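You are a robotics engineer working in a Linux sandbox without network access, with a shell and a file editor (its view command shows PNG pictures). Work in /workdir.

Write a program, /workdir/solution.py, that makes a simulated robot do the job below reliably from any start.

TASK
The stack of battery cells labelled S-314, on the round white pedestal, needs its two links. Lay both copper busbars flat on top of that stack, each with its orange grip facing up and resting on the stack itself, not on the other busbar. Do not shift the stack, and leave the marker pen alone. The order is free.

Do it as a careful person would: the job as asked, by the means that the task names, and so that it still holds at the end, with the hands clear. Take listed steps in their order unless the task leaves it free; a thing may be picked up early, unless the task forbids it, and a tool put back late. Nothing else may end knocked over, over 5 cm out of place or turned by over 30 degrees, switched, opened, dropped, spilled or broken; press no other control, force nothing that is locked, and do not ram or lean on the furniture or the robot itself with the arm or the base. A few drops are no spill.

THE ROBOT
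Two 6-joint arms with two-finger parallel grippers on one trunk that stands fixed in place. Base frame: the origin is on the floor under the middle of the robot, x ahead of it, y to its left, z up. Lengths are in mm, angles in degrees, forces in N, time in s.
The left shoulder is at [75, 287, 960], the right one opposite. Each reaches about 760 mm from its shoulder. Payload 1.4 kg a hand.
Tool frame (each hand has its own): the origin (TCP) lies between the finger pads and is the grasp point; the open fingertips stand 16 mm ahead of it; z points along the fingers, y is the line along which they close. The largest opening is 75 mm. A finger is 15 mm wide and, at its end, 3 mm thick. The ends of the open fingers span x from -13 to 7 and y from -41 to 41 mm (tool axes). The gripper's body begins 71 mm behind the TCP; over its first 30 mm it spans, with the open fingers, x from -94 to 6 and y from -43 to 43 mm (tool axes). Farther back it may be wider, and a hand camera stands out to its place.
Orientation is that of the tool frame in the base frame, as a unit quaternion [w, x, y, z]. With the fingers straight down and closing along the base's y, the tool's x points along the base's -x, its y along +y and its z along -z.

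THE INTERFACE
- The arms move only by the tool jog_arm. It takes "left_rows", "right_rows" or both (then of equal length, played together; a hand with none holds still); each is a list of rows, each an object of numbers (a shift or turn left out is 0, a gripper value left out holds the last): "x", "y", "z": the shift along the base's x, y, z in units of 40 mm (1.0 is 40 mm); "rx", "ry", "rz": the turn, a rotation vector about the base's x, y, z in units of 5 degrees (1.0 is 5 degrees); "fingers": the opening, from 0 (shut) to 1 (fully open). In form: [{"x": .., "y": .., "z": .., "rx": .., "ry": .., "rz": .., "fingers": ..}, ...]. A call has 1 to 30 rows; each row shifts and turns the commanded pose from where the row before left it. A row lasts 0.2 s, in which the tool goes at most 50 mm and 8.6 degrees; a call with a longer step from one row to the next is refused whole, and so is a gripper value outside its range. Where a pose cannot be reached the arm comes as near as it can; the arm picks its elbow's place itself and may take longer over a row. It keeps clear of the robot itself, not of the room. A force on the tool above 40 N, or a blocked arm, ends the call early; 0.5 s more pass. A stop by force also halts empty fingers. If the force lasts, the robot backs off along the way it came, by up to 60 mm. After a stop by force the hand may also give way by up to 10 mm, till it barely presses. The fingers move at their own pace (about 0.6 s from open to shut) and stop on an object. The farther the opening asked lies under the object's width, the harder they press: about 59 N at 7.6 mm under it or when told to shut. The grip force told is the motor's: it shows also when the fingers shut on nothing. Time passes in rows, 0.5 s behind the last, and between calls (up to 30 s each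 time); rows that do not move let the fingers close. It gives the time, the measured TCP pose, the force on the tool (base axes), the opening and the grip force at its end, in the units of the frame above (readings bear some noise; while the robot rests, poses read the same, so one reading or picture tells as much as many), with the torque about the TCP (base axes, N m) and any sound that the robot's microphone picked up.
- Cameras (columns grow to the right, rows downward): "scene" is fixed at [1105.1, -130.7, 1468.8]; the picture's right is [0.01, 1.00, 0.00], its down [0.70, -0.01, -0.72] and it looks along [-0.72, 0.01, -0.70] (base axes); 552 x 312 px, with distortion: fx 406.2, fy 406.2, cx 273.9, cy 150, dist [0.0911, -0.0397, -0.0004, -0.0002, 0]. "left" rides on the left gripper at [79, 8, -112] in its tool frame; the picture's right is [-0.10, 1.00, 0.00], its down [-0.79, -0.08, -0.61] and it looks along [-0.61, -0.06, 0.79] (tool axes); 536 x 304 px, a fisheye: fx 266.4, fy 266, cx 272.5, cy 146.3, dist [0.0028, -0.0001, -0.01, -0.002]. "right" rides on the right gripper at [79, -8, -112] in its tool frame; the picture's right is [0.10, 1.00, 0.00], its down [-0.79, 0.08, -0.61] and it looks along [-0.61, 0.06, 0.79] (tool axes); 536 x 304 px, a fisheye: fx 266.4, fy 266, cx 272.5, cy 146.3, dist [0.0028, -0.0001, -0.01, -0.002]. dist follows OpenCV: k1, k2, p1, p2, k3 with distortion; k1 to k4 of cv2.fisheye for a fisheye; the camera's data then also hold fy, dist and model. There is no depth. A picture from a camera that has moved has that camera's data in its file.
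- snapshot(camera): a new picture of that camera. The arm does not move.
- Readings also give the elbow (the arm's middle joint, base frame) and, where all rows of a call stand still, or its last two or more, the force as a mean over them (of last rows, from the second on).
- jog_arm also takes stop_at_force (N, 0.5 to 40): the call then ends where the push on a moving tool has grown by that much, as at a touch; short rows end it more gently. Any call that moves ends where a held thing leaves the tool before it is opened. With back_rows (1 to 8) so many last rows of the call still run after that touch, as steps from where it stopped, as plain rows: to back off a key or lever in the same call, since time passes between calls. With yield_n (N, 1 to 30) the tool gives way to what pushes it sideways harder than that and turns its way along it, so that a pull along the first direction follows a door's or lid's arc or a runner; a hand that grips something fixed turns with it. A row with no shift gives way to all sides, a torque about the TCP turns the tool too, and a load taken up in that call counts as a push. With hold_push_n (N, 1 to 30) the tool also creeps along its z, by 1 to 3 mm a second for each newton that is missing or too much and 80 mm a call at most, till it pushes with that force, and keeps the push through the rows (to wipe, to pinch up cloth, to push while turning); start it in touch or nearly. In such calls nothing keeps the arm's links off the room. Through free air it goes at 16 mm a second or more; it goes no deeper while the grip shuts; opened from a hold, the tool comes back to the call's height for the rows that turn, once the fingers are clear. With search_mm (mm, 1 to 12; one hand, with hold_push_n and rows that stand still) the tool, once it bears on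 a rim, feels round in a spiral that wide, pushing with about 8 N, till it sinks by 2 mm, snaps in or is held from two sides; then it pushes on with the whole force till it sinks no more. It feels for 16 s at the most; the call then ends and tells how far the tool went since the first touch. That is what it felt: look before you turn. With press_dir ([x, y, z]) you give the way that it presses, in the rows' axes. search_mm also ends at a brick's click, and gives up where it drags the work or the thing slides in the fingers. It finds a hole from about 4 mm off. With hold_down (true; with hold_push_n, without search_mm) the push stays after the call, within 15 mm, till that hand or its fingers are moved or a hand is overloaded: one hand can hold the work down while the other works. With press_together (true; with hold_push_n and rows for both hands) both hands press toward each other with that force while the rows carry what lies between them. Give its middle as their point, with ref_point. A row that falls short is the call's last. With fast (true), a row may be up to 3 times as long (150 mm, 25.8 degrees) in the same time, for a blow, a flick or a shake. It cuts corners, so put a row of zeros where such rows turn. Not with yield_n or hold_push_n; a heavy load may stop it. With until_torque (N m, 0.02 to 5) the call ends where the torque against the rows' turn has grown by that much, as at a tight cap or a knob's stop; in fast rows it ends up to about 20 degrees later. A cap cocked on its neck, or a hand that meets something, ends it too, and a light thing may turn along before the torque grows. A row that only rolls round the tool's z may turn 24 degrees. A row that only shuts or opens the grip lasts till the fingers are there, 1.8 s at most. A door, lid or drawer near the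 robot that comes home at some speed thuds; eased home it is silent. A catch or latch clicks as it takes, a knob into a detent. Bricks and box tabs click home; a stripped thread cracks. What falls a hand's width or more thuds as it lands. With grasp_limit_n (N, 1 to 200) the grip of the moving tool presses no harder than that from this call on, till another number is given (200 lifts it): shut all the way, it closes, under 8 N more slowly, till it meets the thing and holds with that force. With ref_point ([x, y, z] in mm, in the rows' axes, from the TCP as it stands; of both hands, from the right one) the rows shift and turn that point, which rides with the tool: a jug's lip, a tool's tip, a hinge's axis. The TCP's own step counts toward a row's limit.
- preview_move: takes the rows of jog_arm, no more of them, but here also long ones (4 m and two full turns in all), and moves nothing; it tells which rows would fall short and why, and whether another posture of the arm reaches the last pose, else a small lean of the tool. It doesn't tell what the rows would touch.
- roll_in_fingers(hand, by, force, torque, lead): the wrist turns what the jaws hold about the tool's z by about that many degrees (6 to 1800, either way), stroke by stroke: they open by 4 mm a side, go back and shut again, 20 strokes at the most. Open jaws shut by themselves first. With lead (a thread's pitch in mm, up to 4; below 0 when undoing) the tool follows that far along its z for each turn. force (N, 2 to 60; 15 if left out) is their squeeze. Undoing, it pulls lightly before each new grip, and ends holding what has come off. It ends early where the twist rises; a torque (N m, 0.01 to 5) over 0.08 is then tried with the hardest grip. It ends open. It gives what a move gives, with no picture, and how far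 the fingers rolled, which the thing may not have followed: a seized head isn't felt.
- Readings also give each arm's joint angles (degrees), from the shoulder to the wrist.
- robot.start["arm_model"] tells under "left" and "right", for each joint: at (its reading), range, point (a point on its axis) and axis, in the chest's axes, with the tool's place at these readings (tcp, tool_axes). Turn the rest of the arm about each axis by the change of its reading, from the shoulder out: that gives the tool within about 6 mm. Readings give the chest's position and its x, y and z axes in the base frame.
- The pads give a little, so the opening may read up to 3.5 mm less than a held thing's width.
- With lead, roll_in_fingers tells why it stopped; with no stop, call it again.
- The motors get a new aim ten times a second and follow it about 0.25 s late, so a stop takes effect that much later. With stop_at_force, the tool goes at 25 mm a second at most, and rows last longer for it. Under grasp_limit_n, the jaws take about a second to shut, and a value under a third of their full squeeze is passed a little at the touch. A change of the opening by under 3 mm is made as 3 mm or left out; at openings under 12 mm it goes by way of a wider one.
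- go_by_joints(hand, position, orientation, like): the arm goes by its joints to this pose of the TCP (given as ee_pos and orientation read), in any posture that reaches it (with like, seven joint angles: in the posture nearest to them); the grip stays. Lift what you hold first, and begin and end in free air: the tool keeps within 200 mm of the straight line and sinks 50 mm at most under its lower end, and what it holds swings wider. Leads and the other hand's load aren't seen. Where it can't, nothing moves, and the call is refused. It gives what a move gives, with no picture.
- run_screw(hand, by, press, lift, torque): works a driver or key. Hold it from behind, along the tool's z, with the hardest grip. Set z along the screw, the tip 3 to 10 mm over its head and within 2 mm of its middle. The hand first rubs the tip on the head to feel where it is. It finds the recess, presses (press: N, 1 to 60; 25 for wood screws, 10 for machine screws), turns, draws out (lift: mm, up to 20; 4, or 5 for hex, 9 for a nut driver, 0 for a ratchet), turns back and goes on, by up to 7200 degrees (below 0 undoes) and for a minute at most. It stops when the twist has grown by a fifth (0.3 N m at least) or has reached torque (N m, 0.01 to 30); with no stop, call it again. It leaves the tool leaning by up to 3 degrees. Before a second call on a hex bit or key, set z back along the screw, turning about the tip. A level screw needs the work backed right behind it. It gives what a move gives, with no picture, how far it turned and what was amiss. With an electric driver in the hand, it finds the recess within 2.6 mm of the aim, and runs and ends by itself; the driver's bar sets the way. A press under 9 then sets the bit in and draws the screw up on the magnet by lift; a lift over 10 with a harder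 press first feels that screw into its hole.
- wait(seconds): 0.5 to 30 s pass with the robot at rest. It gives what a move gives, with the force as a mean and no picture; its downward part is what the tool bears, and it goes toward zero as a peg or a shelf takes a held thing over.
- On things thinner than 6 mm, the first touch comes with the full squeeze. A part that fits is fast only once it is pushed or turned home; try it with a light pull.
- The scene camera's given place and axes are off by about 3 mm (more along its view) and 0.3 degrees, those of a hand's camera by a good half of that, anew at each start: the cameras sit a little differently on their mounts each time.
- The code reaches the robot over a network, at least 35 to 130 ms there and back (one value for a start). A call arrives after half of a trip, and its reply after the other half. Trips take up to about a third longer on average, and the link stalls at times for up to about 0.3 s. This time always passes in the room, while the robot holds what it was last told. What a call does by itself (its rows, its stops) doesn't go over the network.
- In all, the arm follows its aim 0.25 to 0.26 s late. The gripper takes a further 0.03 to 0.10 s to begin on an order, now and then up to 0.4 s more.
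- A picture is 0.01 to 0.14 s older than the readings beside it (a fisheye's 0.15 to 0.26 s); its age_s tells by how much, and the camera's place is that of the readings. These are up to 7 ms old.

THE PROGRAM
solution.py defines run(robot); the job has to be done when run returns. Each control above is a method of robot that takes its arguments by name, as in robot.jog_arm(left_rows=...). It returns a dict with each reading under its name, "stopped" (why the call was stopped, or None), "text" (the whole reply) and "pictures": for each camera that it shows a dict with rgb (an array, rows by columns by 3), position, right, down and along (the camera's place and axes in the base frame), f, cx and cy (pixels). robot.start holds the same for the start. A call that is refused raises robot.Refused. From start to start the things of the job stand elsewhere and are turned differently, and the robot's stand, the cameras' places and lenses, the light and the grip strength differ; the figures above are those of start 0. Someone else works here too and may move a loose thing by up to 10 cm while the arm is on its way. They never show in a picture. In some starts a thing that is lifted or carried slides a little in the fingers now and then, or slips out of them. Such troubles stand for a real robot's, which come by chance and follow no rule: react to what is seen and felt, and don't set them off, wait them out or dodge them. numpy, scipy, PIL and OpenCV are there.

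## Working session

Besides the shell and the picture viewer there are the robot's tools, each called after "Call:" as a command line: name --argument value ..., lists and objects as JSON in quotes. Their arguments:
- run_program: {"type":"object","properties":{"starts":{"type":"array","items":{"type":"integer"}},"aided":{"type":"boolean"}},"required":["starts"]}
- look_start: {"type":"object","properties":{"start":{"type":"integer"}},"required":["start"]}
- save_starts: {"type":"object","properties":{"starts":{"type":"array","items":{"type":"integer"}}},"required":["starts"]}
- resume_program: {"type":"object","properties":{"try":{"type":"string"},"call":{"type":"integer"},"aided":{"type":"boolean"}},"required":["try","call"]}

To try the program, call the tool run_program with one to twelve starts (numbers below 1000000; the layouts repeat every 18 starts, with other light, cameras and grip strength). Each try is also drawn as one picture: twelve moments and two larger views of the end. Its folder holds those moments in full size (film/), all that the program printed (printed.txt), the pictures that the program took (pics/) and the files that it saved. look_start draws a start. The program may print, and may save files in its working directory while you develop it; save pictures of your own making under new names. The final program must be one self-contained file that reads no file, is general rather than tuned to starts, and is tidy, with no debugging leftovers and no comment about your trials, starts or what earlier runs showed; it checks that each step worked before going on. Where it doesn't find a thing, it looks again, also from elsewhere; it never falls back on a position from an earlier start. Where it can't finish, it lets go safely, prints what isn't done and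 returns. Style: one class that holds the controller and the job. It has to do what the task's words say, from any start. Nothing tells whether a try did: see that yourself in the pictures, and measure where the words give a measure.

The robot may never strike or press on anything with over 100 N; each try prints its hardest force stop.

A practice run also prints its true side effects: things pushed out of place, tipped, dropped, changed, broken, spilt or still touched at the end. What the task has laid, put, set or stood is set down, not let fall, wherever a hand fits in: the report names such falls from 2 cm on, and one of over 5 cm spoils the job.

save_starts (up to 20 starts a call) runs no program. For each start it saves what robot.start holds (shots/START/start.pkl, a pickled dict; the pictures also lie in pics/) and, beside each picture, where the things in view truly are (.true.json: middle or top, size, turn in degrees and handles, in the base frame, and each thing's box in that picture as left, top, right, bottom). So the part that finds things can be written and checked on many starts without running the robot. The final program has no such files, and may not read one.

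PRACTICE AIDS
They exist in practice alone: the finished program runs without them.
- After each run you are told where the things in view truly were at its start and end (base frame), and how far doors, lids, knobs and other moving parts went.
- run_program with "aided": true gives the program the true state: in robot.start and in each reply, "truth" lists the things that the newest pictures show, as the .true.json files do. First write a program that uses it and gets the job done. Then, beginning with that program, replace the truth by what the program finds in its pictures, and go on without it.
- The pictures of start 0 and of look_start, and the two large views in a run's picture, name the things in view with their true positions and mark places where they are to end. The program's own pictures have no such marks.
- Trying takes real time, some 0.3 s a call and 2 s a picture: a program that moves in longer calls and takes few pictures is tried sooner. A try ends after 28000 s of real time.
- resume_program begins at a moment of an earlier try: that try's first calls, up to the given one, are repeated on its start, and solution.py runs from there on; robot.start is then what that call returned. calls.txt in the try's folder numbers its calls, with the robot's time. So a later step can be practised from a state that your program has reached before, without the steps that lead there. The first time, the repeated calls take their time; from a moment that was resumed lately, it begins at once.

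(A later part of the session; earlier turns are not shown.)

Call:
run_program --starts '[33,0]' --aided true

```text
start 33: the program ran to its end; ended at 89 s after 67 calls; force stops 0; side effects: none; picture: runs/012_start33/film.png
truly, at the start (base frame, mm): copper busbar middle [509.0, -71.0, 777.0], turned -100.0 degrees; cell stack middle [678.0, -141.0, 818.0], turned 126.0 degrees; copper busbar middle [445.0, 72.0, 777.0], turned 94.0 degrees
truly, at the end (base frame, mm): copper busbar middle [695.0, -134.0, 871.0], turned -65.0 degrees; cell stack middle [678.0, -141.0, 818.0], turned 126.0 degrees; copper busbar middle [655.0, -144.0, 871.0], turned 117.0 degrees
-100 t0] [445 72 777 y94 t0]
14 sight d[  1.5   0.7 -10.5] E[ 0.6  6.7 -0.5] miss[-7.7 -3.  24.6] m0.06 str391 [509 -71 777 y-100 t0] [445 72 777 y94 t0]
16 sight d[  6.6   3.  -10.2] E[0.5 5.5 1. ] miss[1.3 0.1 3.4] m0.09 str396 [513 -68 777 y-98 t0] [445 72 777 y94 t0]
20 check_hold [12.   3.3 19. ] rot[-0.5 -2.2 -1.8] w42.9 [511 -66 805 y-98 t1] [445 72 777 y94 t0]
25 check_hold [10.7  3.6 21.1] rot[-0.2 -2.1 -1.5] w42.9 [686 -142 911 y-67 t25] [445 72 777 y94 t0]
25 hover [ 700.6 -136.   866. ] y-66 tilt 66.0 cost 2 err [-0.7 -1.4 -8. ] [686 -142 911 y-67 t25] [445 72 777 y94 t0]
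36 touch_down err [  3.4  -0.2 -12. ] str433 [691 -141 876 y-67 t27] [445 72 777 y94 t0]
36 correct 9.0 [-3.7 -6.5] m0.08 s0.98 off [  3.7   6.5 -12. ] 1.8 tilt 66.0 [691 -141 876 y-67 t27] [445 72 777 y94 t0]
44 touch_down err [ 1.4 -0.3  0.2] str438 [693 -136 876 y-65 t27] [445 72 777 y94 t0]
44 correct 2.7 [-1.8 -1.4] m0.08 s0.95 off [  5.4   7.9 -11.8] 2.3 tilt 66.0 [693 -136 876 y-65 t27] [445 72 777 y94 t0]
47 let_go  [695 -134 871 y-65 t4] [445 72 777 y94 t0]
53 survey stack [ 680.6 -144. ] y126 [ 698.4 -138.2  866. ] y114 m0.07 s1.15 mg21 | [447.2  68.  770. ] y94 m0.09 s1.03 [695 -134 871 y-65 t4] [445 72 777 y94 t0]
53 choose_grasp right ends=True cost 4 head 364 tilt 45 layer right [695 -134 871 y-65 t4] [445 72 777 y94 t0]
60 sight d[  3.2  -0.7 -12.5] E[ 0.6  7.  -0.7] miss[-61.6   0.8  49.3] m0.05 str382 [695 -134 871 y-65 t4] [445 72 777 y94 t0]
62 sight d[ 2.6 -0.2 -8.4] E[ 0.7  7.9 -1.2] miss[-5.4 -2.8 22.2] m0.05 str428 [695 -134 871 y-65 t4] [445 72 777 y94 t0]
64 sight d[ 5.4  1.3 -8. ] E[ 0.8  7.4 -0.4] miss[2.  1.4 3.6] m0.09 str434 [695 -134 871 y-65 t4] [446 73 777 y94 t0]
68 check_hold [11.3  3.2 19.3] rot[-0.7 -5.7 -2.1] w42.9 [695 -134 871 y-65 t4] [444 75 805 y95 t0]
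73 check_hold [11.2  3.  19.6] rot[ 0.6 -5.6 -1. ] w42.9 [695 -134 871 y-65 t4] [649 -146 902 y115 t27]
73 hover [ 656.6 -148.   866. ] y-66 tilt 66.0 cost 2 err [-0.8 -1.1 -6.4] [695 -134 871 y-65 t4] [649 -146 902 y115 t27]
81 touch_down err [2.7 0.6 2.8] str397 [695 -134 871 y-65 t4] [653 -144 879 y117 t29]
81 correct 3.8 [1.7 1.8] m0.09 s0.94 off [ 3.7  6.1 -9. ] -0.3 tilt 66.0 [695 -134 871 y-65 t4] [653 -144 879 y117 t29]
83 let_go  [695 -134 871 y-65 t4] [655 -144 871 y117 t4]
89 survey stack [ 680.5 -144. ] y126 [ 698.2 -138.2  866. ] y114 m0.07 s1.15 mg21 | [ 658.2 -148.   866. ] y118 m0.06 s1.10 mg19 [695 -134 871 y-65 t4] [655 -144 871 y117 t4]
Both busbars lie on the stack.

start 0: the program ran to its end; ended at 372 s after 296 calls; force stops 0; side effects: none; picture: runs/012_start0/film.png
truly, at the start (base frame, mm): copper busbar middle [622.0, -148.0, 777.0], turned 113.0 degrees; cell stack middle [767.0, -100.0, 818.0], turned 161.0 degrees; copper busbar middle [506.0, 136.0, 777.0], turned 58.0 degrees
truly, at the end (base frame, mm): copper busbar middle [712.0, -81.0, 873.0], turned 69.0 degrees; cell stack middle [768.0, -100.0, 818.0], turned 161.0 degrees; copper busbar middle [759.0, -97.0, 868.0], turned 75.0 degrees
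04 str351 [551 -36 777 y132 t0] [759 -97 868 y75 t0]
322 sight d[9.3 9.3 1.2] E[-4.7  3.2  1.8] miss[-7.4 -2.1 21.4] m0.06 str410 [551 -36 777 y132 t0] [759 -97 868 y75 t0]
324 sight d[12.2 12.9  1.4] E[-4.1  1.4 -2. ] miss[ 2.4 -1.   4.8] m0.10 str416 [554 -34 777 y127 t0] [759 -97 868 y75 t0]
325 sight d[12.7 13.8  3.4] E[-4.4  1.2 -3.2] miss[-4.6 -0.2  4.7] m0.08 str410 [554 -34 777 y127 t0] [759 -97 868 y75 t0]
326 sight d[13.5 14.8  1.4] E[-4.2  1.3 -3. ] miss[ 1.3 -0.7  4.7] m0.09 str408 [556 -33 777 y126 t0] [759 -97 868 y75 t0]
327 sight d[15.2 14.6  2.7] E[-4.4  1.3 -3.8] miss[-4.5  2.8  5.1] m0.07 str412 [556 -33 777 y127 t0] [759 -97 868 y75 t0]
328 sight d[15.  15.3  1.2] E[-4.3  1.  -4.2] miss[ 4.3 -1.1  4.7] m0.10 str412 [557 -32 777 y125 t0] [759 -97 868 y75 t0]
Setback: the fingers did not get round the grip.
336 survey stack [ 763.9 -103.5] y161 [757.  -99.8 866. ] y75 m0.07 s1.16 mg13 | [551.8 -35.2 770. ] y126 m0.08 s1.06 [557 -32 777 y126 t0] [759 -97 868 y75 t0]
336 choose_grasp right ends=True cost 0 head 396 tilt 45 layer right [557 -32 777 y126 t0] [759 -97 868 y75 t0]
341 sight d[11.5 10.3  1.8] E[-4.4  3.2  2. ] miss[-68.4  -1.8  37.2] m0.05 str352 [557 -32 777 y126 t0] [759 -97 868 y75 t0]
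344 sight d[9.9 9.4 1.5] E[-4.4  3.3  2.4] miss[-8.2 -0.9 22.7] m0.04 str418 [557 -32 777 y126 t0] [759 -97 868 y75 t0]
346 sight d[11.7 12.6  1.5] E[-3.9  1.3 -0.7] miss[ 3.2 -0.8  4.8] m0.09 str423 [560 -30 777 y121 t0] [759 -97 868 y75 t0]
347 sight d[11.8 12.8  2.8] E[-4.1  1.5 -2.2] miss[-3.6 -0.1  4.7] m0.07 str415 [559 -30 777 y120 t0] [759 -97 868 y75 t0]
348 sight d[15.  15.   1.8] E[-4.   1.4 -3.8] miss[-0.3 -0.4  4.3] m0.08 str417 [563 -27 777 y119 t0] [759 -97 868 y75 t0]
352 check_hold [14.3  2.1 20. ] rot[-1.8  2.2  4.2] w42.9 [559 -29 801 y119 t1] [759 -97 868 y75 t0]
356 check_hold [15.3  2.  18.1] rot[-2.4  0.4  3.5] w42.9 [705 -83 896 y71 t33] [759 -97 868 y75 t0]
356 hover [715.9 -87.5 866. ] y-109 tilt 78.0 cost 16 err [ -4.5  -1.  -10.9] [705 -83 896 y71 t33] [759 -97 868 y75 t0]
363 touch_down err [ 1.  -0.1  3.5] str477 [711 -81 879 y70 t34] [759 -97 868 y75 t0]
363 correct 2.3 [-1.8  0.2] m0.06 s1.05 off [-4.2  7.6  6.4] 2.3 tilt 78.0 [711 -81 879 y70 t34] [759 -97 868 y75 t0]
366 let_go  [712 -81 873 y69 t0] [759 -97 868 y75 t0]
372 survey stack [ 763.6 -103.3] y161 [756.9 -99.8 866. ] y75 m0.07 s1.16 mg13 | [708.3 -84.7 866. ] y69 m0.09 s1.10 mg3 [712 -81 873 y69 t0] [759 -97 868 y75 t0]
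Both busbars lie on the stack.
```

```bash
cd /workdir && cut -c1-175 runs/012_start0/printed.txt | head -60
```

```text
6 survey stack [ 762.8 -103.7] y161 [501.6 133.5 770. ] y58 m0.08 s1.17 | [ 618.2 -151.7  770. ] y112 m0.09 s1.00 [622 -148 777 y113 t0] [506 136 777 y58 t0]
6 choose_grasp right ends=True cost 0 head 382 tilt 45 layer right [622 -148 777 y113 t0] [506 136 777 y58 t0]
Setback: the busbar is not where it was seen.
19 survey stack [ 762.7 -103.7] y161 [501.7 133.3 770. ] y58 m0.08 s1.17 | [618.  -78.7 770. ] y119 m0.09 s0.75 [622 -76 777 y116 t0] [506 136 777 y58 t0]
19 choose_grasp right ends=True cost 0 head 389 tilt 45 layer right [622 -76 777 y116 t0] [506 136 777 y58 t0]
25 sight d[10.1  8.3  1.6] E[-3.9  3.7  1.4] miss[-67.   -1.7  37.5] m0.05 str392 [622 -76 777 y116 t0] [506 136 777 y58 t0]
27 sight d[8.2 7.6 1.2] E[-4.2  3.7  0.8] miss[-8.8 -2.  24. ] m0.04 str457 [622 -76 777 y116 t0] [506 136 777 y58 t0]
29 sight d[10.1  9.5  1.3] E[-4.2  2.8  5. ] miss[ 4.3 -2.1  4.8] m0.04 str465 [625 -75 777 y120 t0] [506 136 777 y58 t0]
30 sight d[11.8  7.9  2.8] E[-4.4  2.2  4.5] miss[-4.4  4.1  4.8] m0.05 str461 [624 -75 777 y120 t0] [506 136 777 y58 t0]
32 sight d[15.7  8.1  1.4] E[-3.4  2.6  8.2] miss[0.3 2.1 4.7] m0.05 str458 [628 -75 777 y122 t0] [506 136 777 y58 t0]
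33 sight d[16.   8.4  0.9] E[-4.3  2.2  6.4] miss[-6.6  0.2  6.5] m0.05 str466 [628 -75 777 y122 t0] [506 136 777 y58 t0]
34 sight d[18.  11.7  0.3] E[-3.5  3.2 10.1] miss[ 2.4 -3.8  5.3] m0.06 str466 [632 -74 777 y123 t0] [506 136 777 y58 t0]
Setback: the fingers did not get round the grip.
42 survey stack [ 762.7 -103.7] y161 [501.6 133.3 770. ] y58 m0.08 s1.17 | [628.9 -77.1 770. ] y126 m0.09 s0.60 [632 -74 777 y123 t0] [506 136 777 y58 t0]
42 choose_grasp right ends=True cost 1 head 396 tilt 45 layer right [632 -74 777 y123 t0] [506 136 777 y58 t0]
48 sight d[11.1  8.1  1. ] E[-4.1  3.6  1.1] miss[-68.5   0.1  36.4] m0.05 str407 [632 -74 777 y123 t0] [506 136 777 y58 t0]
51 sight d[8.2 8.3 0.7] E[-4.4  3.8  0.8] miss[-7.6 -2.5 23.1] m0.04 str471 [632 -74 777 y123 t0] [506 136 777 y58 t0]
52 sight d[ 9.3 11.   1.2] E[-3.5  2.7  1.7] miss[ 3.6 -1.3  5.3] m0.05 str476 [633 -73 777 y123 t0] [506 136 777 y58 t0]
54 sight d[9.4 8.2 2.8] E[-3.7  2.4  0.7] miss[-4.1  4.2  5.2] m0.05 str472 [632 -73 777 y122 t0] [506 136 777 y58 t0]
55 sight d[9.5 7.5 0.5] E[-3.2  3.5  2. ] miss[ 6.  -1.3  5.5] m0.06 str470 [633 -73 777 y123 t0] [506 136 777 y58 t0]
56 sight d[10.3  7.1  1.1] E[-4.1  3.   0.2] miss[-4.3  0.8 11.5] m0.04 str476 [633 -73 777 y123 t0] [506 136 777 y58 t0]
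58 sight d[13.2 11.3  0.3] E[-3.2  3.2  4.1] miss[ 1.  -3.   4.8] m0.08 str472 [638 -73 777 y125 t0] [506 136 777 y58 t0]
Setback: the fingers did not get round the grip.
65 survey stack [ 762.7 -103.7] y161 [501.6 133.3 770. ] y58 m0.08 s1.17 | [634.6 -76.  770. ] y127 m0.10 s0.53 [638 -73 777 y124 t0] [506 136 777 y58 t0]
65 choose_grasp left ends=True cost 14 head 328 tilt 45 layer right [638 -73 777 y124 t0] [506 136 777 y58 t0]
70 sight d[11.4 -6.6  3.3] E[ 0.8  1.9 -0.3] miss[-64.4  -1.6  39.5] m0.04 str273 [638 -73 777 y124 t0] [506 136 777 y58 t0]
72 sight d[11.5 -6.2  1.8] E[ 0.6  2.2 -1. ] miss[-10.9   1.6  22.7] m0.05 str325 [638 -73 777 y124 t0] [506 136 777 y58 t0]
74 sight d[13.9 -7.8  1.5] E[ 0.5 -0.   0.7] miss[1.  0.6 1.5] m0.07 str335 [638 -73 777 y124 t0] [509 134 777 y60 t0]
78 check_hold [10.4 -1.3 18. ] rot[ 0.   2.4 -1.7] w42.9 [638 -73 777 y124 t0] [505 135 806 y60 t1]
81 check_hold [10.8 -1.7 17.5] rot[-0.3  2.9 -1.5] w42.9 [638 -73 777 y124 t0] [505 99 800 y97 t4]
81 hover [516.  92. 770.] y276 tilt None cost 13 err [-4.3  1.2 -6.1] [638 -73 777 y124 t0] [505 99 800 y97 t4]
86 touch_down err [ 2.1 -1.1  4.4] str350 [638 -73 777 y124 t0] [511 95 778 y96 t6]
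88 let_go  [638 -73 777 y124 t0] [510 95 777 y96 t0]
94 survey stack [ 762.7 -103.7] y161 [505.4  92.7 770. ] y97 m0.08 s1.13 | [634.7 -75.9 770. ] y128 m0.09 s0.53 [638 -73 777 y124 t0] [510 95 777 y96 t0]
94 choose_grasp right ends=True cost 3 head 367 tilt 45 layer right [638 -73 777 y124 t0] [510 95 777 y96 t0]
101 sight d[ 4.3 10.5  6. ] E[-2.5  0.7  3.8] miss[-58.7  -8.5  35.3] m0.12 str427 [638 -73 777 y124 t0] [510 95 777 y96 t0]
103 sight d[5.7 7.2 4.9] E[-2.6  1.   3.4] miss[-10.2  -0.1  22.4] m0.14 str465 [638 -73 777 y124 t0] [510 95 777 y96 t0]
105 sight d[7.5 9.1 4.3] E[-2.7 -0.3  5.5] miss[3.1 1.4 4.8] m0.17 str474 [638 -73 777 y124 t0] [512 96 777 y98 t0]
106 sight d[ 6.8 10.9  6.9] E[-2.5 -0.4  6. ] miss[-3.1 -3.4  5.1] m0.17 str467 [638 -73 777 y124 t0] [512 96 777 y98 t0]
107 sight d[ 8.8 11.1  4.1] E[-2.7 -0.2  6.5] miss[1.  1.7 4.8] m0.18 str466 [638 -73 777 y124 t0] [513 98 777 y99 t0]
109 sight d[ 9.5 10.9  5.7] E[-2.7 -0.2  6.3] miss[-4.9 -2.6  4.6] m0.17 str469 [638 -73 777 y124 t0] [513 98 777 y99 t0]
110 sight d[ 9.1 10.6  4.1] E[-2.8  0.   6.1] miss[3.7 2.7 4.7] m0.18 str468 [638 -73 777 y124 t0] [513 98 777 y99 t0]
Setback: the fingers did not get round the grip.
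119 survey stack [ 762.7 -103.7] y161 [508.3  95.5 770. ] y99 m0.08 s1.13 | [634.6 -76.  770. ] y127 m0.10 s0.53 [638 -73 777 y124 t0] [513 98 777 y99 t0]
119 choose_grasp left ends=True cost 17 head 369 tilt 45 layer right [638 -73 777 y124 t0] [513 98 777 y99 t0]
124 sight d[11.4 -3.5  1.8] E[-0.2  3.  -0.2] miss[-64.1   5.2  38.7] m0.11 str330 [638 -73 777 y124 t0] [513 98 777 y99 t0]
127 sight d[12.4 -0.7  1.2] E[-0.1  3.2 -0.1] miss[-10.6  -2.   22.5] m0.09 str374 [638 -73 777 y124 t0] [513 98 777 y99 t0]
128 sight d[14.7 -1.5  1.2] E[-0.1  2.1  1.2] miss[0.4 0.6 1.5] m0.17 str378 [638 -73 777 y124 t0] [515 97 777 y100 t0]
132 check_hold [10.1 -1.7 18. ] rot[-1.  -0.1 -0.7] w42.8 [638 -73 777 y124 t0] [512 97 804 y100 t1]
134 check_hold [10.3 -1.2 18.5] rot[-1.2  0.2 -0.7] w42.8 [638 -73 777 y124 t0] [506 101 803 y96 t2]
134 hover [516.  92. 770.] y276 tilt None cost 13 err [-2.5  3.1 -2.8] [638 -73 777 y124 t0] [506 101 803 y96 t2]
141 touch_down err [ 2.4 -0.8  3.3] str356 [638 -73 777 y124 t0] [511 97 778 y96 t4]
143 let_go  [638 -73 777 y124 t0] [511 97 777 y96 t0]
149 survey stack [ 762.7 -103.7] y161 [506.5  94.2 770. ] y96 m0.08 s1.13 | [634.6 -75.9 770. ] y127 m0.10 s0.53 [638 -73 777 y124 t0] [511 97 777 y96 t0]
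149 choose_grasp left ends=True cost 17 head 366 tilt 45 layer right [638 -73 777 y124 t0] [511 97 777 y96 t0]
154 sight d[11.1 -4.4  2.3] E[-0.3  2.8 -0.4] miss[-64.9   2.9  37.5] m0.10 str322 [638 -73 777 y124 t0] [511 97 777 y96 t0]
156 sight d[12.1 -0.7  1.5] E[-0.1  3.4 -0. ] miss[-10.3   0.7  24.1] m0.11 str369 [638 -73 777 y124 t0] [511 97 777 y96 t0]
158 sight d[15.1 -1.8  1.5] E[ 0.1  1.5 -0.2] miss[ 0.1 -2.5  1.3] m0.17 str375 [638 -73 777 y124 t0] [514 95 777 y95 t0]
162 check_hold [ 9.9 -1.3 18.5] rot[-0.9  0.8  0.1] w42.9 [638 -73 777 y124 t0] [511 93 805 y96 t1]
164 check_hold [ 9.9 -1.2 18.9] rot[1.2 0.8 1.3] w42.9 [638 -73 777 y124 t0] [505 60 802 y83 t3]
```

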